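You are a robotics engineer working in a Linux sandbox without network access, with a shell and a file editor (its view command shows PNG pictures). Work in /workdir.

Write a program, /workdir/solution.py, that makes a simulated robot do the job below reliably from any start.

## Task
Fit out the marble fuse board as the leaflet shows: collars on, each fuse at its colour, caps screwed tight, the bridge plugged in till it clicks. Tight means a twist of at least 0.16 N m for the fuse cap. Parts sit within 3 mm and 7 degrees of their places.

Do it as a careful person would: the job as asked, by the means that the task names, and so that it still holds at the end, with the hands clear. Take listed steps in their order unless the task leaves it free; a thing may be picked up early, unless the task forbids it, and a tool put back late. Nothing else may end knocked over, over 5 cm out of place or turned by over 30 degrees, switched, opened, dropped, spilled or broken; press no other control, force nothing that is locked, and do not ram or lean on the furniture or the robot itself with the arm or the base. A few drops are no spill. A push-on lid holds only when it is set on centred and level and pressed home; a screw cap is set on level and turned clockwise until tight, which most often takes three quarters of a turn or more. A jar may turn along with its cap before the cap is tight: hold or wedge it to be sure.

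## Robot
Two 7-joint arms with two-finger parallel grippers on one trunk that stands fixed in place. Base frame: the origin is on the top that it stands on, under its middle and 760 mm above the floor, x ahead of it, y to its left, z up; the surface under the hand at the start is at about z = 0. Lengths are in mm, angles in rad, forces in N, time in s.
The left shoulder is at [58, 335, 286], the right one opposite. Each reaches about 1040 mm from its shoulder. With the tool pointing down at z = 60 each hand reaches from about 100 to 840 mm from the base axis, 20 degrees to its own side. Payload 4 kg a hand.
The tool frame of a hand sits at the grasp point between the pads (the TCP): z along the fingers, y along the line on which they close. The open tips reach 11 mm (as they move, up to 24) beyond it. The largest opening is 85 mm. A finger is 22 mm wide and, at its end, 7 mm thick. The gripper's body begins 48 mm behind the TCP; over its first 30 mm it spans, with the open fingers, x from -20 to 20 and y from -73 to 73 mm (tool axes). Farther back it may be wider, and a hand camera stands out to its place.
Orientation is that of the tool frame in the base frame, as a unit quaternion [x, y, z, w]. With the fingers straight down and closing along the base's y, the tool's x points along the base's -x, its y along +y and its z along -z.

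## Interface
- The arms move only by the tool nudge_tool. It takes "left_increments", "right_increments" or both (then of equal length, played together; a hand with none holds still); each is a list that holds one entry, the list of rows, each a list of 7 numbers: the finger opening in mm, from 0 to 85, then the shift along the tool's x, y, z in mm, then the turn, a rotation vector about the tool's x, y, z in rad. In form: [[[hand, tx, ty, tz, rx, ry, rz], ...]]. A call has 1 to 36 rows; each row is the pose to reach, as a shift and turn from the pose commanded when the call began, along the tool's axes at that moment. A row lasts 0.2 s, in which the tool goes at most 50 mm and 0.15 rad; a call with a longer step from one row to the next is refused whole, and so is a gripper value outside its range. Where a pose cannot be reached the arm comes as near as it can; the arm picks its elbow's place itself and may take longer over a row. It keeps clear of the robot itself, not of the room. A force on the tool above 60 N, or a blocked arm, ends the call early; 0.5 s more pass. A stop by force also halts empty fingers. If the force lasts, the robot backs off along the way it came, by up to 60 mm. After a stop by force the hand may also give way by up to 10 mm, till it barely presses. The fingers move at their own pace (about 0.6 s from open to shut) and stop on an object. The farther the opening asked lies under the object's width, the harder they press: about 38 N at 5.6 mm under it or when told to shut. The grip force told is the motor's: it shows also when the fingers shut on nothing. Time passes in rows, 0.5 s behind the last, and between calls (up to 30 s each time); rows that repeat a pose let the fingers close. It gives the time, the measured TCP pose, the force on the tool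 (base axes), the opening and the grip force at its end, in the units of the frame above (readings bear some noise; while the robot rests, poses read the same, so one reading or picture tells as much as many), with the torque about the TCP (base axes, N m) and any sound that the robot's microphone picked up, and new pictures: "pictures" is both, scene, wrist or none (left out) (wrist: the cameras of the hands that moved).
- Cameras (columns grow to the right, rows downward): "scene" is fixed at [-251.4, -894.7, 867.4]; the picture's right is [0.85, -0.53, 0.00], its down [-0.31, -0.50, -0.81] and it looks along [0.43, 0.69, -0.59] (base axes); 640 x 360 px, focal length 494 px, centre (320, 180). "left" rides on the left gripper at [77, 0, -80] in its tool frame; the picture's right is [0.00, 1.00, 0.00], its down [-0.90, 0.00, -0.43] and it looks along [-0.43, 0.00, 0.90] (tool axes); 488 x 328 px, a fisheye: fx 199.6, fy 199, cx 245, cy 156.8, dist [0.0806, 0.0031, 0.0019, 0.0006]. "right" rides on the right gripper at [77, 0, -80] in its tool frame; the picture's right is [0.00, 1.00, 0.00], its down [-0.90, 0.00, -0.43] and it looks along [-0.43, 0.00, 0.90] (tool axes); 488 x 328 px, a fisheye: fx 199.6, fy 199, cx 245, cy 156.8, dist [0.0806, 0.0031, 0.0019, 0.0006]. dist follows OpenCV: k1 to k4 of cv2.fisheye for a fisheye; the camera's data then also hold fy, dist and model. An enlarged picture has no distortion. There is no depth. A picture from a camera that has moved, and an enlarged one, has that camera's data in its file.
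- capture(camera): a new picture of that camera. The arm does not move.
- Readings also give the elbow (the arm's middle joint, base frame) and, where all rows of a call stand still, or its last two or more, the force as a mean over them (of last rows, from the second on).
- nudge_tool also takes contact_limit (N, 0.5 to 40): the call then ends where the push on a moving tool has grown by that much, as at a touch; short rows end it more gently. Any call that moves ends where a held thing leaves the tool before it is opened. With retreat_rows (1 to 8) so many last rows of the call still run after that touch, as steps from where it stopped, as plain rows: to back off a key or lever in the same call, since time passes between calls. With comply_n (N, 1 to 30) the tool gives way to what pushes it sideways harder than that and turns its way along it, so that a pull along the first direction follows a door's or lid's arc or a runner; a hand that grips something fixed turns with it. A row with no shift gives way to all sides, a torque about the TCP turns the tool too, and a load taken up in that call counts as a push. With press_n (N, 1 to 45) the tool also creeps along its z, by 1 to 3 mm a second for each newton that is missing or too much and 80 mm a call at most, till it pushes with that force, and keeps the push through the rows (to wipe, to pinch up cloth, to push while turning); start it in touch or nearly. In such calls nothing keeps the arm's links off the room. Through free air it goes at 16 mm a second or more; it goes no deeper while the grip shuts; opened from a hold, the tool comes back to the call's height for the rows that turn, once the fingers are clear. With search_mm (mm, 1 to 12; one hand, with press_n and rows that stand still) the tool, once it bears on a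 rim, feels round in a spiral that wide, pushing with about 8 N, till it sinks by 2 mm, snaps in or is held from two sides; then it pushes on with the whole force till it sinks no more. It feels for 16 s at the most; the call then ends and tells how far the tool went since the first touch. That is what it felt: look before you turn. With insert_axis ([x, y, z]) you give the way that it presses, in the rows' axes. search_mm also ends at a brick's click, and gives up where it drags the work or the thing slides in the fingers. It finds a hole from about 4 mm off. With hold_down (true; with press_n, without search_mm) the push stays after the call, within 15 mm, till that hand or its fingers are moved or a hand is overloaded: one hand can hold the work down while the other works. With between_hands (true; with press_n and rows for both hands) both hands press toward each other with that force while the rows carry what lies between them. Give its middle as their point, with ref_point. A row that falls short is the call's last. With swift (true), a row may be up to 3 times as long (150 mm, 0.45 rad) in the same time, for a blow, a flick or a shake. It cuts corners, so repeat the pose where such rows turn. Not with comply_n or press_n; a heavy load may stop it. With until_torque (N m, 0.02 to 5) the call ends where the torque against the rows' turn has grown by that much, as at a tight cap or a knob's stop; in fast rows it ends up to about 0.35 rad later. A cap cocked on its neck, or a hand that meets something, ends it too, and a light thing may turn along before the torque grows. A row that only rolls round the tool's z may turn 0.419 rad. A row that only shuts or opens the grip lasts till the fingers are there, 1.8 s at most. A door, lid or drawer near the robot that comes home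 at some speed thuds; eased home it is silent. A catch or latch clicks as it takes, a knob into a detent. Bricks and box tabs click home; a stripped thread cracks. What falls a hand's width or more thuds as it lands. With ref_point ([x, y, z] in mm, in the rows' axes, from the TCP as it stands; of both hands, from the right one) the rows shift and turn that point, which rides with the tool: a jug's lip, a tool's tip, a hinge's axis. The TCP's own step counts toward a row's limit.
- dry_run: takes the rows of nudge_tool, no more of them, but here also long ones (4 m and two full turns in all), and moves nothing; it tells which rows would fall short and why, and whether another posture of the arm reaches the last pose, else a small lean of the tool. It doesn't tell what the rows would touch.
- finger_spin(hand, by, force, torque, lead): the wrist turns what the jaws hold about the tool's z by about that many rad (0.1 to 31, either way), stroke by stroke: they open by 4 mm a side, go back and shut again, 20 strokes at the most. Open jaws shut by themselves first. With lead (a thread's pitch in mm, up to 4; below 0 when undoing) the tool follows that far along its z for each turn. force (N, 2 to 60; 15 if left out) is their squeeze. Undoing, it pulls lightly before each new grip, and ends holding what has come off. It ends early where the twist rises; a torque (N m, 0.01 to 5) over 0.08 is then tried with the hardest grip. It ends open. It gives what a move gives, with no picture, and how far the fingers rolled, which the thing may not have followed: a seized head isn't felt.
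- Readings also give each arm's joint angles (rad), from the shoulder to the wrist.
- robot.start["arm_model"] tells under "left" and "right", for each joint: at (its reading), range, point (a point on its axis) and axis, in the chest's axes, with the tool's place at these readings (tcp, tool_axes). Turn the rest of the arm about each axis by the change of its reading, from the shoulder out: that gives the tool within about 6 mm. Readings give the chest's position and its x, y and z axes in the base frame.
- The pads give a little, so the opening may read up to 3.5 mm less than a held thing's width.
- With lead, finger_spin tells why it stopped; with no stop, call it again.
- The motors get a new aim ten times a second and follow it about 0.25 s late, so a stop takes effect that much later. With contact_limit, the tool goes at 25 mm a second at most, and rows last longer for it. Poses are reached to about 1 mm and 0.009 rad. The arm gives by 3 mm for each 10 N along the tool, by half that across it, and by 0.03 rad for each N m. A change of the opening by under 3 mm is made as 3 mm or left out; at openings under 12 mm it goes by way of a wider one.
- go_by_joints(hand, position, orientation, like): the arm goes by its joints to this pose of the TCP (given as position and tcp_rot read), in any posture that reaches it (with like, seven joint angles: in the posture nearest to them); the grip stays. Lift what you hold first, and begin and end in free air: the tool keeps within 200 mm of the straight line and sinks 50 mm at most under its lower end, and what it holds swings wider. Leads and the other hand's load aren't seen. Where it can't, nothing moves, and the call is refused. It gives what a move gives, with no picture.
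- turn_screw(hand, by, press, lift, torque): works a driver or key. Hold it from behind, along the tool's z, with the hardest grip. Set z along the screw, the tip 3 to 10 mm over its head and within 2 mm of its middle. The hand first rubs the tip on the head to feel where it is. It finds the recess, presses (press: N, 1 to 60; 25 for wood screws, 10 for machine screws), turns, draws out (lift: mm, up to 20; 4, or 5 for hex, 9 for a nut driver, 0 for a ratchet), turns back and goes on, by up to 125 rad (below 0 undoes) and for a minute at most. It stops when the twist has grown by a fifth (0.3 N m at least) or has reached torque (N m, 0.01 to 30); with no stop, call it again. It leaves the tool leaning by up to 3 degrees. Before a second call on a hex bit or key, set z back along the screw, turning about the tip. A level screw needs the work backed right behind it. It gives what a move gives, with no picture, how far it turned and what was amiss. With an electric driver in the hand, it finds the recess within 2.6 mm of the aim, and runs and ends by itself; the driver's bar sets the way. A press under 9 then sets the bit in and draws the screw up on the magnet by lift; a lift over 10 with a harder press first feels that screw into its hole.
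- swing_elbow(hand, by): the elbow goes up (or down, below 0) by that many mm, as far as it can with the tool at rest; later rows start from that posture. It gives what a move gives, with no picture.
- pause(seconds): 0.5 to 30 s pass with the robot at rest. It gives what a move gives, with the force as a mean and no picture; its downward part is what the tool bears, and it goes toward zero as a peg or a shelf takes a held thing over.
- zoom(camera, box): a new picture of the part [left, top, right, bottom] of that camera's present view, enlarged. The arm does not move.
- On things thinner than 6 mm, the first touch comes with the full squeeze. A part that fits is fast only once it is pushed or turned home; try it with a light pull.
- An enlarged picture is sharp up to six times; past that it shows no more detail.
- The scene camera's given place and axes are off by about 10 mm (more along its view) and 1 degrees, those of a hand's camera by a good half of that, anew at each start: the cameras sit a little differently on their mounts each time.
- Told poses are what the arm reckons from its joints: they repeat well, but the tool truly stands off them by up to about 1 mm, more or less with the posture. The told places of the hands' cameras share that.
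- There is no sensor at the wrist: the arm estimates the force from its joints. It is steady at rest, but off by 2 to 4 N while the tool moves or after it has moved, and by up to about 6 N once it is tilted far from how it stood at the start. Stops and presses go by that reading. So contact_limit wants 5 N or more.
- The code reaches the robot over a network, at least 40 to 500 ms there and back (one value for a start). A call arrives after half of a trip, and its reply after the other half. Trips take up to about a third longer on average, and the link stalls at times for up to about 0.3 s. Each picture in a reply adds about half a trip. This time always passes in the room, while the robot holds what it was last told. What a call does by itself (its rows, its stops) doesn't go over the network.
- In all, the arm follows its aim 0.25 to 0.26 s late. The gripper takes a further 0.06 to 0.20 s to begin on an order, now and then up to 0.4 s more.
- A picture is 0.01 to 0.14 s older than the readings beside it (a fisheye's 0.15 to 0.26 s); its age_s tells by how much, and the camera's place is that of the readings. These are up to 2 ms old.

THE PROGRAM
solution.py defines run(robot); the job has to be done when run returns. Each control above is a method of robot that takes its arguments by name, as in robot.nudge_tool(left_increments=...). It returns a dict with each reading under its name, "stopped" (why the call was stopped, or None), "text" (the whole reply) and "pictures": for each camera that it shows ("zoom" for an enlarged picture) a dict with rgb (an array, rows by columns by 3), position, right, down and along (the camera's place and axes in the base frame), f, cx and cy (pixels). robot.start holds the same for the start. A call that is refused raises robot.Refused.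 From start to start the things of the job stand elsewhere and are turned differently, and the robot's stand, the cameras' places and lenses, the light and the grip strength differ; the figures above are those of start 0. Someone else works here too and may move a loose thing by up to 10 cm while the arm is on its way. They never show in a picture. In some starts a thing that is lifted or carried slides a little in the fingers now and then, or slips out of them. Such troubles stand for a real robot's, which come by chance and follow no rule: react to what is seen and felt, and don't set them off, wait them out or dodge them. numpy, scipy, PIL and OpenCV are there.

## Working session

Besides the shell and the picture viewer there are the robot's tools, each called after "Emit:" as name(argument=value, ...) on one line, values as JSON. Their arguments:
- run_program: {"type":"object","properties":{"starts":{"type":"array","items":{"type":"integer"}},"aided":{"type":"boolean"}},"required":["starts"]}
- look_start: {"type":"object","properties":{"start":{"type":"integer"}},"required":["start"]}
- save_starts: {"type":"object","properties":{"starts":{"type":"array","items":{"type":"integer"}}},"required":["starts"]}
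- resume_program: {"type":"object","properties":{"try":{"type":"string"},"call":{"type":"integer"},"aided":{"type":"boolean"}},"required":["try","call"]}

Start 0 reads:
t: 0.0
left_position: [475.4, 263.1, 296.5]
left_tcp_rot: [0.0, 1.0, 0.0, 0.0]
left_force: [0.0, 0.0, 0.0]
left_torque: [0.0, 0.0, 0.0]
left_width: 85.1
left_gripper_force: 0.0
left_joint angles: [-0.349, 0.367, -0.719, 1.539, 0.246, 1.328, 2.747]
left_elbow: [196.0, 387.1, 680.1]
right_position: [368.0, -78.9, 353.3]
right_tcp_rot: [0.0, 1.0, 0.001, 0.001]
right_force: [0.0, 0.0, -0.1]
right_torque: [0.0, 0.01, -0.01]
right_width: 85.1
right_gripper_force: 0.0
right_joint angles: [0.478, 0.215, -0.26, 1.473, 0.056, 1.459, 2.405]
right_elbow: [140.9, -295.0, 697.0]
chest position: [0.1, -0.1, 285.8]
chest axes: [[1.0, -0.0002, 0.0], [0.0002, 1.0, 0.0], [0.0, 0.0, 1.0]]
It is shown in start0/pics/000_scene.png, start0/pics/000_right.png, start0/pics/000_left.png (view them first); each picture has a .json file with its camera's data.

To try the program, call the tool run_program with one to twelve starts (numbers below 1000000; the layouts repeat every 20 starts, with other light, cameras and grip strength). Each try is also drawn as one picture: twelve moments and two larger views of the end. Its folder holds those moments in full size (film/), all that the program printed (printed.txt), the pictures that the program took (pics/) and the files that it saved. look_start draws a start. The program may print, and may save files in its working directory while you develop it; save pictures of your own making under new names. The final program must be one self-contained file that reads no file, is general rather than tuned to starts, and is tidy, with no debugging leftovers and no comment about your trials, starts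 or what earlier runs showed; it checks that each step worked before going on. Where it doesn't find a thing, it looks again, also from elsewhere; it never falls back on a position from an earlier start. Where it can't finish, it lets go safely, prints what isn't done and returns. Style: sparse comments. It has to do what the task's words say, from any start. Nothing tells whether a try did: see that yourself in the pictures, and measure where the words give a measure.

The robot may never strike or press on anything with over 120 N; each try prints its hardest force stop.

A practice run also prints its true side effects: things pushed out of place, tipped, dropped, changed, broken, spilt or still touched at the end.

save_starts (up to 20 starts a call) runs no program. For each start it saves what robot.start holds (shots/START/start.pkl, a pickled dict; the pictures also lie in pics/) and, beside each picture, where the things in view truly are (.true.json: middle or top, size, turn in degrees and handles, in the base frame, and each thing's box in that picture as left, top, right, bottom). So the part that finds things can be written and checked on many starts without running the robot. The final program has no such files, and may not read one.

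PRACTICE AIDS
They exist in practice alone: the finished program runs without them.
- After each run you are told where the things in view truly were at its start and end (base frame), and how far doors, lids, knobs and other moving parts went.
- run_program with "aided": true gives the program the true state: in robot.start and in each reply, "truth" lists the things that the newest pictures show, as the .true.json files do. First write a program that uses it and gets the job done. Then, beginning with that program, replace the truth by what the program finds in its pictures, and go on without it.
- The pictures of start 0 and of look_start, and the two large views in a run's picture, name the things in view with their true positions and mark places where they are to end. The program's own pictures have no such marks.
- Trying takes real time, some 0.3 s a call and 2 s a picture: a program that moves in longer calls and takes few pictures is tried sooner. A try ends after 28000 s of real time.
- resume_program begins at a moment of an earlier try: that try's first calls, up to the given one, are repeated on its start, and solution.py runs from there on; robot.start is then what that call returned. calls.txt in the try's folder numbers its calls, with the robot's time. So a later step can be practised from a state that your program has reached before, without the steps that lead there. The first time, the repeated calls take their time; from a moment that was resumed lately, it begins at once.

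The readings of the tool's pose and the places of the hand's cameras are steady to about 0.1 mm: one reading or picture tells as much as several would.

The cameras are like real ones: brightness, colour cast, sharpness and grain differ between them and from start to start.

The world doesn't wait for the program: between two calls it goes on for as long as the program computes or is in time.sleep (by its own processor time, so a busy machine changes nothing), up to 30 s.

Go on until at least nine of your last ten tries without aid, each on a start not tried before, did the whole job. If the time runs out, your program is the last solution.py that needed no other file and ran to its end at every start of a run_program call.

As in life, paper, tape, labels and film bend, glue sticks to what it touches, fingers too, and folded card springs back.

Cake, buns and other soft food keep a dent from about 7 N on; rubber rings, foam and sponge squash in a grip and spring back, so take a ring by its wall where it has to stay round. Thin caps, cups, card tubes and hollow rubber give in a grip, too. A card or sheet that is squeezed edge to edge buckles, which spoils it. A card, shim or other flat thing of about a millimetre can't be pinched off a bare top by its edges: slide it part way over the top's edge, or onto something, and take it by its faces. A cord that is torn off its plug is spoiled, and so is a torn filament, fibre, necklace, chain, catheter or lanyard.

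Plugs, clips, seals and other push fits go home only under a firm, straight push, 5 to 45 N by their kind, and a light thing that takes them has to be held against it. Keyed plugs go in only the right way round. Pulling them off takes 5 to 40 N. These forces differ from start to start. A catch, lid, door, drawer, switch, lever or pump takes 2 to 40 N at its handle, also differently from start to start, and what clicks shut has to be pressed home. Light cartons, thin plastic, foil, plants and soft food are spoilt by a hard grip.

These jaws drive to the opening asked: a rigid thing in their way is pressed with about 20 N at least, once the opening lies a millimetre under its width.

```bash
cd /workdir; ls -laR . | head -50; cat start0/pics/*.json; nproc; free -g; python3 -c "import cv2, scipy, numpy; print(cv2.__version__, scipy.__version__, numpy.__version__)"; pip list 2>/dev/null
```

```text
.:
total 16
drwxr-xr-x  4 agent agent 4096 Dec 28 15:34 .
drwxr-xr-x 22 root  root  4096 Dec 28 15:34 ..
drwxr-xr-x  2 agent agent 4096 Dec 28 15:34 pics
drwxr-xr-x  3 agent agent 4096 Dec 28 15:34 start0

./pics:
total 8
drwxr-xr-x 2 agent agent 4096 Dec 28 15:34 .
drwxr-xr-x 4 agent agent 4096 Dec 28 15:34 ..

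./start0:
total 12
drwxr-xr-x 3 agent agent 4096 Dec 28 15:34 .
drwxr-xr-x 4 agent agent 4096 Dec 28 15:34 ..
drwxr-xr-x 2 agent agent 4096 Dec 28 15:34 pics

./start0/pics:
total 904
drwxr-xr-x 2 agent agent   4096 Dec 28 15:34 .
drwxr-xr-x 3 agent agent   4096 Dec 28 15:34 ..
-rw-r--r-- 1 agent agent    268 Jan  1  1970 000_left.json
-rw-r--r-- 1 agent agent 228994 Jan  1  1970 000_left.png
-rw-r--r-- 1 agent agent    265 Jan  1  1970 000_right.json
-rw-r--r-- 1 agent agent 281821 Jan  1  1970 000_right.png
-rw-r--r-- 1 agent agent    195 Jan  1  1970 000_scene.json
-rw-r--r-- 1 agent agent 389141 Jan  1  1970 000_scene.png
{"position": [398.4, 261.9, 375.7], "right": [-0.0003, 1.0, -0.0007], "down": [0.9025, 0.0006, 0.4307], "along": [0.4307, -0.0004, -0.9025], "f": 199.6, "cx": 245.0, "cy": 156.8, "fy": 199.0, "dist": [0.0806, 0.0031, 0.0019, 0.0006], "model": "fisheye", "age_s": 0.23}{"position": [290.4, -80.5, 432.4], "right": [-0.0016, 1.0, 0.0002], "down": [0.9019, 0.0014, 0.432], "along": [0.432, 0.0008, -0.9019], "f": 199.6, "cx": 245.0, "cy": 156.8, "fy": 199.0, "dist": [0.0806, 0.0031, 0.0019, 0.0006], "model": "fisheye", "age_s": 0.199}{"position": [-251.4, -894.7, 867.4], "right": [0.8483, -0.5295, 0.0], "down": [-0.312, -0.4999, -0.808], "along": [0.4278, 0.6854, -0.5892], "f": 494.5, "cx": 320.0, "cy": 180.0, "age_s": 0.053}2
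               total        used        free      shared  buff/cache   available
Mem:               3           0           3           0           0           3
Swap:              0           0           0
4.12.0 1.16.1 2.3.5
```

View /workdir/start0/pics/000_scene.png

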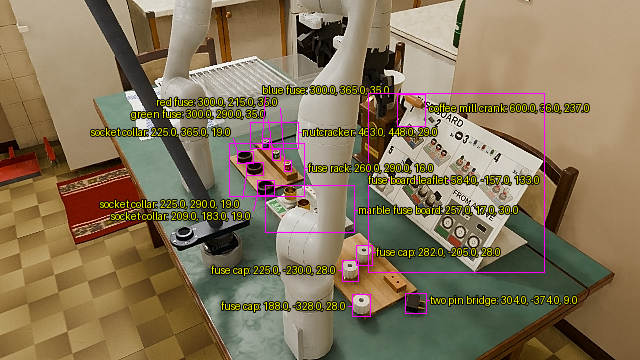

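View /workdir/start0/pics/000_right.png

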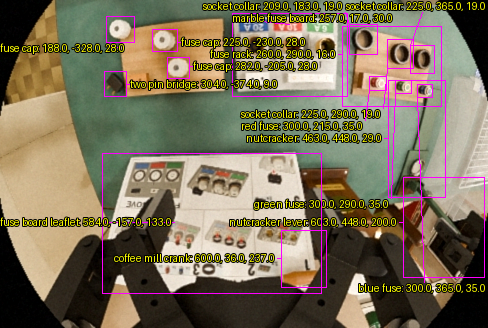

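View /workdir/start0/pics/000_left.png

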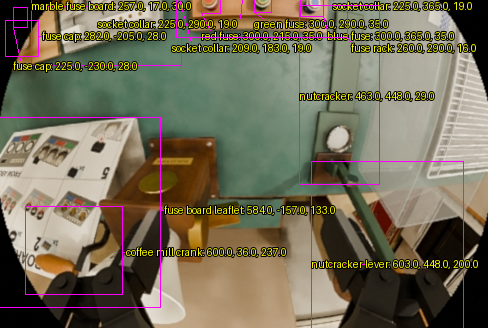

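Emit:
save_starts(starts=[0,1,2,3,4,5,6,7,8,9,10,11,12,13,14,15,16,17,18,19])

```text
shots/0: start.pkl, pics/000_scene.true.json, pics/000_right.true.json, pics/000_left.true.json
shots/1: start.pkl, pics/000_scene.true.json, pics/000_right.true.json, pics/000_left.true.json
shots/2: start.pkl, pics/000_scene.true.json, pics/000_right.true.json, pics/000_left.true.json
shots/3: start.pkl, pics/000_scene.true.json, pics/000_right.true.json, pics/000_left.true.json
shots/4: start.pkl, pics/000_scene.true.json, pics/000_right.true.json, pics/000_left.true.json
shots/5: start.pkl, pics/000_scene.true.json, pics/000_right.true.json, pics/000_left.true.json
shots/6: start.pkl, pics/000_scene.true.json, pics/000_right.true.json, pics/000_left.true.json
shots/7: start.pkl, pics/000_scene.true.json, pics/000_right.true.json, pics/000_left.true.json
shots/8: start.pkl, pics/000_scene.true.json, pics/000_right.true.json, pics/000_left.true.json
shots/9: start.pkl, pics/000_scene.true.json, pics/000_right.true.json, pics/000_left.true.json
shots/10: start.pkl, pics/000_scene.true.json, pics/000_right.true.json, pics/000_left.true.json
shots/11: start.pkl, pics/000_scene.true.json, pics/000_right.true.json, pics/000_left.true.json
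shots/12: start.pkl, pics/000_scene.true.json, pics/000_right.true.json, pics/000_left.true.json
shots/13: start.pkl, pics/000_scene.true.json, pics/000_right.true.json, pics/000_left.true.json
shots/14: start.pkl, pics/000_scene.true.json, pics/000_right.true.json, pics/000_left.true.json
shots/15: start.pkl, pics/000_scene.true.json, pics/000_right.true.json, pics/000_left.true.json
shots/16: start.pkl, pics/000_scene.true.json, pics/000_right.true.json, pics/000_left.true.json
shots/17: start.pkl, pics/000_scene.true.json, pics/000_right.true.json, pics/000_left.true.json
shots/18: start.pkl, pics/000_scene.true.json, pics/000_right.true.json, pics/000_left.true.json
shots/19: start.pkl, pics/000_scene.true.json, pics/000_right.true.json, pics/000_left.true.json
```

```bash
cd /workdir; ls -R shots/0; cat shots/0/pics/000_scene.true.json; echo; cat shots/0/pics/000_right.true.json; python3 -c "
import pickle
s=pickle.load(open('shots/0/start.pkl','rb'))
for k,v in s.items():
    if k=='pictures':
        for c,p in v.items(): print(c,{a:(b if a!='rgb' else b.shape) for a,b in p.items()})
    else: print(k,':',v)
"
```

```text
shots/0:
pics
start.pkl

shots/0/pics:
000_left.json
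000_left.png
000_left.true.json
000_right.json
000_right.png
000_right.true.json
000_scene.json
000_scene.png
000_scene.true.json
{"time_s": 0.0, "things": [{"name": "marble fuse board", "centre": [257.0, 17.0, 30.0], "size": [214.0, 150.0, 60.0], "yaw": -87.0, "tilt": 0, "foot_top_z": [0.0, 60.0], "box": [265, 185, 354, 232]}, {"name": "socket collar", "centre": [225.0, 365.0, 19.0], "size": [50.0, 50.0, 18.0], "yaw": -90.0, "tilt": 0, "foot_top_z": [10.0, 28.0], "box": [237, 151, 253, 163]}, {"name": "green fuse", "centre": [300.0, 290.0, 35.0], "size": [22.0, 22.0, 50.0], "yaw": -90.0, "tilt": 0, "foot_top_z": [10.0, 60.0], "box": [272, 149, 280, 160]}, {"name": "socket collar", "centre": [225.0, 290.0, 19.0], "size": [50.0, 50.0, 18.0], "yaw": -90.0, "tilt": 0, "foot_top_z": [10.0, 28.0], "box": [246, 162, 263, 175]}, {"name": "red fuse", "centre": [300.0, 215.0, 35.0], "size": [22.0, 22.0, 50.0], "yaw": -90.0, "tilt": 0, "foot_top_z": [10.0, 60.0], "box": [284, 160, 291, 171]}, {"name": "socket collar", "centre": [209.0, 183.0, 19.0], "size": [50.0, 50.0, 18.0], "yaw": -104.0, "tilt": 0, "foot_top_z": [10.0, 28.0], "box": [257, 180, 274, 195]}, {"name": "blue fuse", "centre": [300.0, 365.0, 35.0], "size": [22.0, 22.0, 50.0], "yaw": -90.0, "tilt": 0, "foot_top_z": [10.0, 60.0], "box": [262, 138, 269, 149]}, {"name": "two pin bridge", "centre": [304.0, -374.0, 9.0], "size": [40.0, 18.0, 42.0], "yaw": -139.0, "tilt": 90, "foot_top_z": [0.0, 18.0], "box": [405, 293, 426, 313]}, {"name": "fuse cap", "centre": [282.0, -205.0, 28.0], "size": [38.0, 38.0, 36.0], "yaw": 88.0, "tilt": 0, "foot_top_z": [10.0, 46.0], "box": [356, 245, 372, 265]}, {"name": "fuse cap", "centre": [225.0, -230.0, 28.0], "size": [38.0, 38.0, 36.0], "yaw": -90.0, "tilt": 0, "foot_top_z": [10.0, 46.0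], "box": [342, 260, 358, 281]}, {"name": "fuse cap", "centre": [188.0, -328.0, 28.0], "size": [38.0, 38.0, 36.0], "yaw": -70.0, "tilt": 0, "foot_top_z": [10.0, 46.0], "box": [352, 294, 370, 316]}, {"name": "nutcracker lever", "centre": [603.0, 448.0, 200.0], "handles": [[619.0, 448.0, 296.0]], "moves": "turns", "axis": [0.0, 1.0, 0.0], "pivot": [575.0, 448.0, 45.0], "now": 100.0, "shut_open": [0.0, 100.0]}, {"name": "coffee mill crank", "centre": [600.0, 36.0, 237.0], "handles": [[600.0, 18.0, 260.0]], "moves": "turns", "axis": [0.0, 1.0, 0.0], "pivot": [600.0, 68.0, 170.0], "now": 0.0, "shut_open": [0.0, 360.0], "box": [397, 94, 425, 126]}, {"name": "nutcracker", "centre": [463.0, 448.0, 29.0], "size": [90.0, 345.0, 58.0], "yaw": -90.0, "tilt": 0, "foot_top_z": [0.0, 59.0], "box": [250, 122, 298, 148]}, {"name": "fuse board leaflet", "centre": [584.0, -157.0, 133.0], "size": [420.0, 193.0, 265.0], "yaw": -89.0, "tilt": 0, "foot_top_z": [0.0, 265.0], "box": [368, 93, 544, 272]}, {"name": "fuse rack", "centre": [260.0, 290.0, 16.0], "size": [230.0, 150.0, 32.0], "yaw": -90.0, "tilt": 0, "foot_top_z": [0.0, 32.0], "box": [229, 143, 304, 196]}]}
{"time_s": 0.0, "things": [{"name": "marble fuse board", "centre": [257.0, 17.0, 30.0], "size": [214.0, 150.0, 60.0], "yaw": -87.0, "tilt": 0, "foot_top_z": [0.0, 60.0], "box": [232, 13, 347, 96]}, {"name": "socket collar", "centre": [225.0, 365.0, 19.0], "size": [50.0, 50.0, 18.0], "yaw": -90.0, "tilt": 0, "foot_top_z": [10.0, 28.0], "box": [410, 45, 434, 73]}, {"name": "green fuse", "centre": [300.0, 290.0, 35.0], "size": [22.0, 22.0, 50.0], "yaw": -90.0, "tilt": 0, "foot_top_z": [10.0, 60.0], "box": [395, 80, 411, 93]}, {"name": "socket collar", "centre": [225.0, 290.0, 19.0], "size": [50.0, 50.0, 18.0], "yaw": -90.0, "tilt": 0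, "foot_top_z": [10.0, 28.0], "box": [387, 39, 413, 68]}, {"name": "red fuse", "centre": [300.0, 215.0, 35.0], "size": [22.0, 22.0, 50.0], "yaw": -90.0, "tilt": 0, "foot_top_z": [10.0, 60.0], "box": [369, 76, 386, 90]}, {"name": "socket collar", "centre": [209.0, 183.0, 19.0], "size": [50.0, 50.0, 18.0], "yaw": -104.0, "tilt": 0, "foot_top_z": [10.0, 28.0], "box": [349, 24, 377, 54]}, {"name": "blue fuse", "centre": [300.0, 365.0, 35.0], "size": [22.0, 22.0, 50.0], "yaw": -90.0, "tilt": 0, "foot_top_z": [10.0, 60.0], "box": [417, 84, 432, 97]}, {"name": "two pin bridge", "centre": [304.0, -374.0, 9.0], "size": [40.0, 18.0, 42.0], "yaw": -139.0, "tilt": 90, "foot_top_z": [0.0, 18.0], "box": [104, 71, 126, 96]}, {"name": "fuse cap", "centre": [282.0, -205.0, 28.0], "size": [38.0, 38.0, 36.0], "yaw": 88.0, "tilt": 0, "foot_top_z": [10.0, 46.0], "box": [167, 57, 189, 78]}, {"name": "fuse cap", "centre": [225.0, -230.0, 28.0], "size": [38.0, 38.0, 36.0], "yaw": -90.0, "tilt": 0, "foot_top_z": [10.0, 46.0], "box": [152, 29, 177, 51]}, {"name": "fuse cap", "centre": [188.0, -328.0, 28.0], "size": [38.0, 38.0, 36.0], "yaw": -70.0, "tilt": 0, "foot_top_z": [10.0, 46.0], "box": [106, 16, 134, 42]}, {"name": "nutcracker lever", "centre": [603.0, 448.0, 200.0], "handles": [[619.0, 448.0, 296.0]], "moves": "turns", "axis": [0.0, 1.0, 0.0], "pivot": [575.0, 448.0, 45.0], "now": 100.0, "shut_open": [0.0, 100.0], "box": [403, 177, 484, 277]}, {"name": "coffee mill crank", "centre": [600.0, 36.0, 237.0], "handles": [[600.0, 18.0, 260.0]], "moves": "turns", "axis": [0.0, 1.0, 0.0], "pivot": [600.0, 68.0, 170.0], "now": 0.0, "shut_open": [0.0, 360.0], "box": [281, 230, 326, 287]}, {"name": "nutcracker", "centre": [463.0, 448.0, 29.0], "size": [90.0, 345.0, 58.0], "yaw": -90.0, "tilt": 0, "foot_top_z":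 [0.0, 59.0], "box": [388, 80, 445, 197]}, {"name": "fuse board leaflet", "centre": [584.0, -157.0, 133.0], "size": [420.0, 193.0, 265.0], "yaw": -89.0, "tilt": 0, "foot_top_z": [0.0, 265.0], "box": [102, 153, 321, 293]}, {"name": "fuse rack", "centre": [260.0, 290.0, 16.0], "size": [230.0, 150.0, 32.0], "yaw": -90.0, "tilt": 0, "foot_top_z": [0.0, 32.0], "box": [342, 26, 441, 106]}]}stopped : None
text : t: 0.0
left_position: [475.4, 263.1, 296.5]
left_tcp_rot: [0.0, 1.0, 0.0, 0.0]
left_force: [0.0, 0.0, 0.0]
left_torque: [0.0, 0.0, 0.0]
left_width: 85.1
left_gripper_force: 0.0
left_joint angles: [-0.349, 0.367, -0.719, 1.539, 0.246, 1.328, 2.747]
left_elbow: [196.0, 387.1, 680.1]
right_position: [368.0, -78.9, 353.3]
right_tcp_rot: [0.0, 1.0, 0.001, 0.001]
right_force: [0.0, 0.0, -0.1]
right_torque: [0.0, 0.01, -0.01]
right_width: 85.1
right_gripper_force: 0.0
right_joint angles: [0.478, 0.215, -0.26, 1.473, 0.056, 1.459, 2.405]
right_elbow: [140.9, -295.0, 697.0]
chest position: [0.1, -0.1, 285.8]
chest axes: [[1.0, -0.0002, 0.0], [0.0002, 1.0, 0.0], [0.0, 0.0, 1.0]]
t : 0.0
left_position : [475.4, 263.1, 296.5]
left_tcp_rot : [0.0, 1.0, 0.0, 0.0]
left_force : [0.0, 0.0, 0.0]
left_torque : [0.0, 0.0, 0.0]
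left_width : 85.1
left_gripper_force : 0.0
left_joint angles : [-0.349, 0.367, -0.719, 1.539, 0.246, 1.328, 2.747]
left_elbow : [196.0, 387.1, 680.1]
right_position : [368.0, -78.9, 353.3]
right_tcp_rot : [0.0, 1.0, 0.001, 0.001]
right_force : [0.0, 0.0, -0.1]
right_torque : [0.0, 0.01, -0.01]
right_width : 85.1
right_gripper_force : 0.0
right_joint angles : [0.478, 0.215, -0.26, 1.473, 0.056, 1.459, 2.405]
right_elbow : [140.9, -295.0, 697.0]
chest position : [0.1, -0.1, 285.8]
chest axes : [[1.0, -0.0002, 0.0], [0.0002, 1.0, 0.0], [0.0, 0.0, 1.0]]
scene {'position': array([-251.4, -894.7,  867.4]), 'right': array([ 0.8483, -0.5295,  0.    ]), 'down': array([-0.312 , -0.4999, -0.808 ]), 'along': array([ 0.4278,  0.6854, -0.5892]), 'f': 494.5, 'cx': 320.0, 'cy': 180.0, 'age_s': 0.053, 'rgb': (360, 640, 3)}
right {'position': array([290.4, -80.5, 432.4]), 'right': array([-1.6e-03,  1.0e+00,  2.0e-04]), 'down': array([0.9019, 0.0014, 0.432 ]), 'along': array([ 4.320e-01,  8.000e-04, -9.019e-01]), 'f': 199.6, 'cx': 245.0, 'cy': 156.8, 'fy': 199.0, 'dist': array([0.0806, 0.0031, 0.0019, 0.0006]), 'model': 'fisheye', 'age_s': 0.199, 'rgb': (328, 488, 3)}
left {'position': array([398.4, 261.9, 375.7]), 'right': array([-3.e-04,  1.e+00, -7.e-04]), 'down': array([9.025e-01, 6.000e-04, 4.307e-01]), 'along': array([ 4.307e-01, -4.000e-04, -9.025e-01]), 'f': 199.6, 'cx': 245.0, 'cy': 156.8, 'fy': 199.0, 'dist': array([0.0806, 0.0031, 0.0019, 0.0006]), 'model': 'fisheye', 'age_s': 0.23, 'rgb': (328, 488, 3)}
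arm_model : {'left': {'at': [-0.34924, 0.36704, -0.71838, 1.53955, 0.24609, 1.32732, 2.74645], 'range': [[-3.05433, 3.05433], [-2.19911, 2.19911], [-3.05433, 3.05433], [0.03491, 2.53073], [-3.05433, 3.05433], [-2.04204, 2.04204], [-3.05433, 3.05433]], 'point': [[60.0, 330.0, -128.3], [58.2, 335.1, 0.0], [126.9, 366.9, 196.4], [195.8, 386.9, 394.3], [380.5, 303.1, 345.6], [475.3, 263.3, 320.1], [475.3, 263.2, 152.6]], 'axis': [[0.0, 0.0, -1.0], [-0.3422, 0.9396, 0.0], [0.3372, 0.1228, 0.9334], [0.3195, 0.9177, -0.2362], [0.8957, -0.3739, -0.2409], [0.3853, 0.9228, 0.0003], [0.0003, 0.0002, -1.0]], 'slides': [False, False, False, False, False, False, False], 'tcp': [475.3, 263.2, 10.6], 'tool_axes': [[-1.0, 0.0004, -0.0003], [0.0004, 1.0, 0.0002], [0.0003, 0.0002, -1.0]]}, 'right': {'at': [0.4777, 0.2145, -0.2597, 1.47358, 0.05568, 1.45857, 2.40437], 'range': [[-3.05433, 3.05433], [-2.19911, 2.19911], [-3.05433, 3.05433], [0.03491, 2.53073], [-3.05433, 3.05433], [-2.04204, 2.04204], [-3.05433, 3.05433]], 'point': [[60.0, -330.0, -128.3], [62.5, -334.8, 0.0], [105.2, -319.8, 205.6], [140.7, -294.5, 411.5], [289.7, -150.4, 388.9], [367.5, -79.5, 377.3], [367.7, -79.2, 209.8]], 'axis': [[0.0, 0.0, 1.0], [-0.4598, 0.888, 0.0], [-0.189, -0.0979, -0.9771], [-0.6672, 0.7429, 0.0547], [-0.7354, -0.6686, 0.11], [-0.6727, 0.7399, -0.0006], [-0.0018, -0.0009, 1.0]], 'slides': [False, False, False, False, False, False, False], 'tcp': [367.9, -79.1, 67.8], 'tool_axes': [[-1.0, -0.0007, -0.0018], [-0.0007, 1.0, 0.0009], [0.0018, 0.0009, -1.0]]}}
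```

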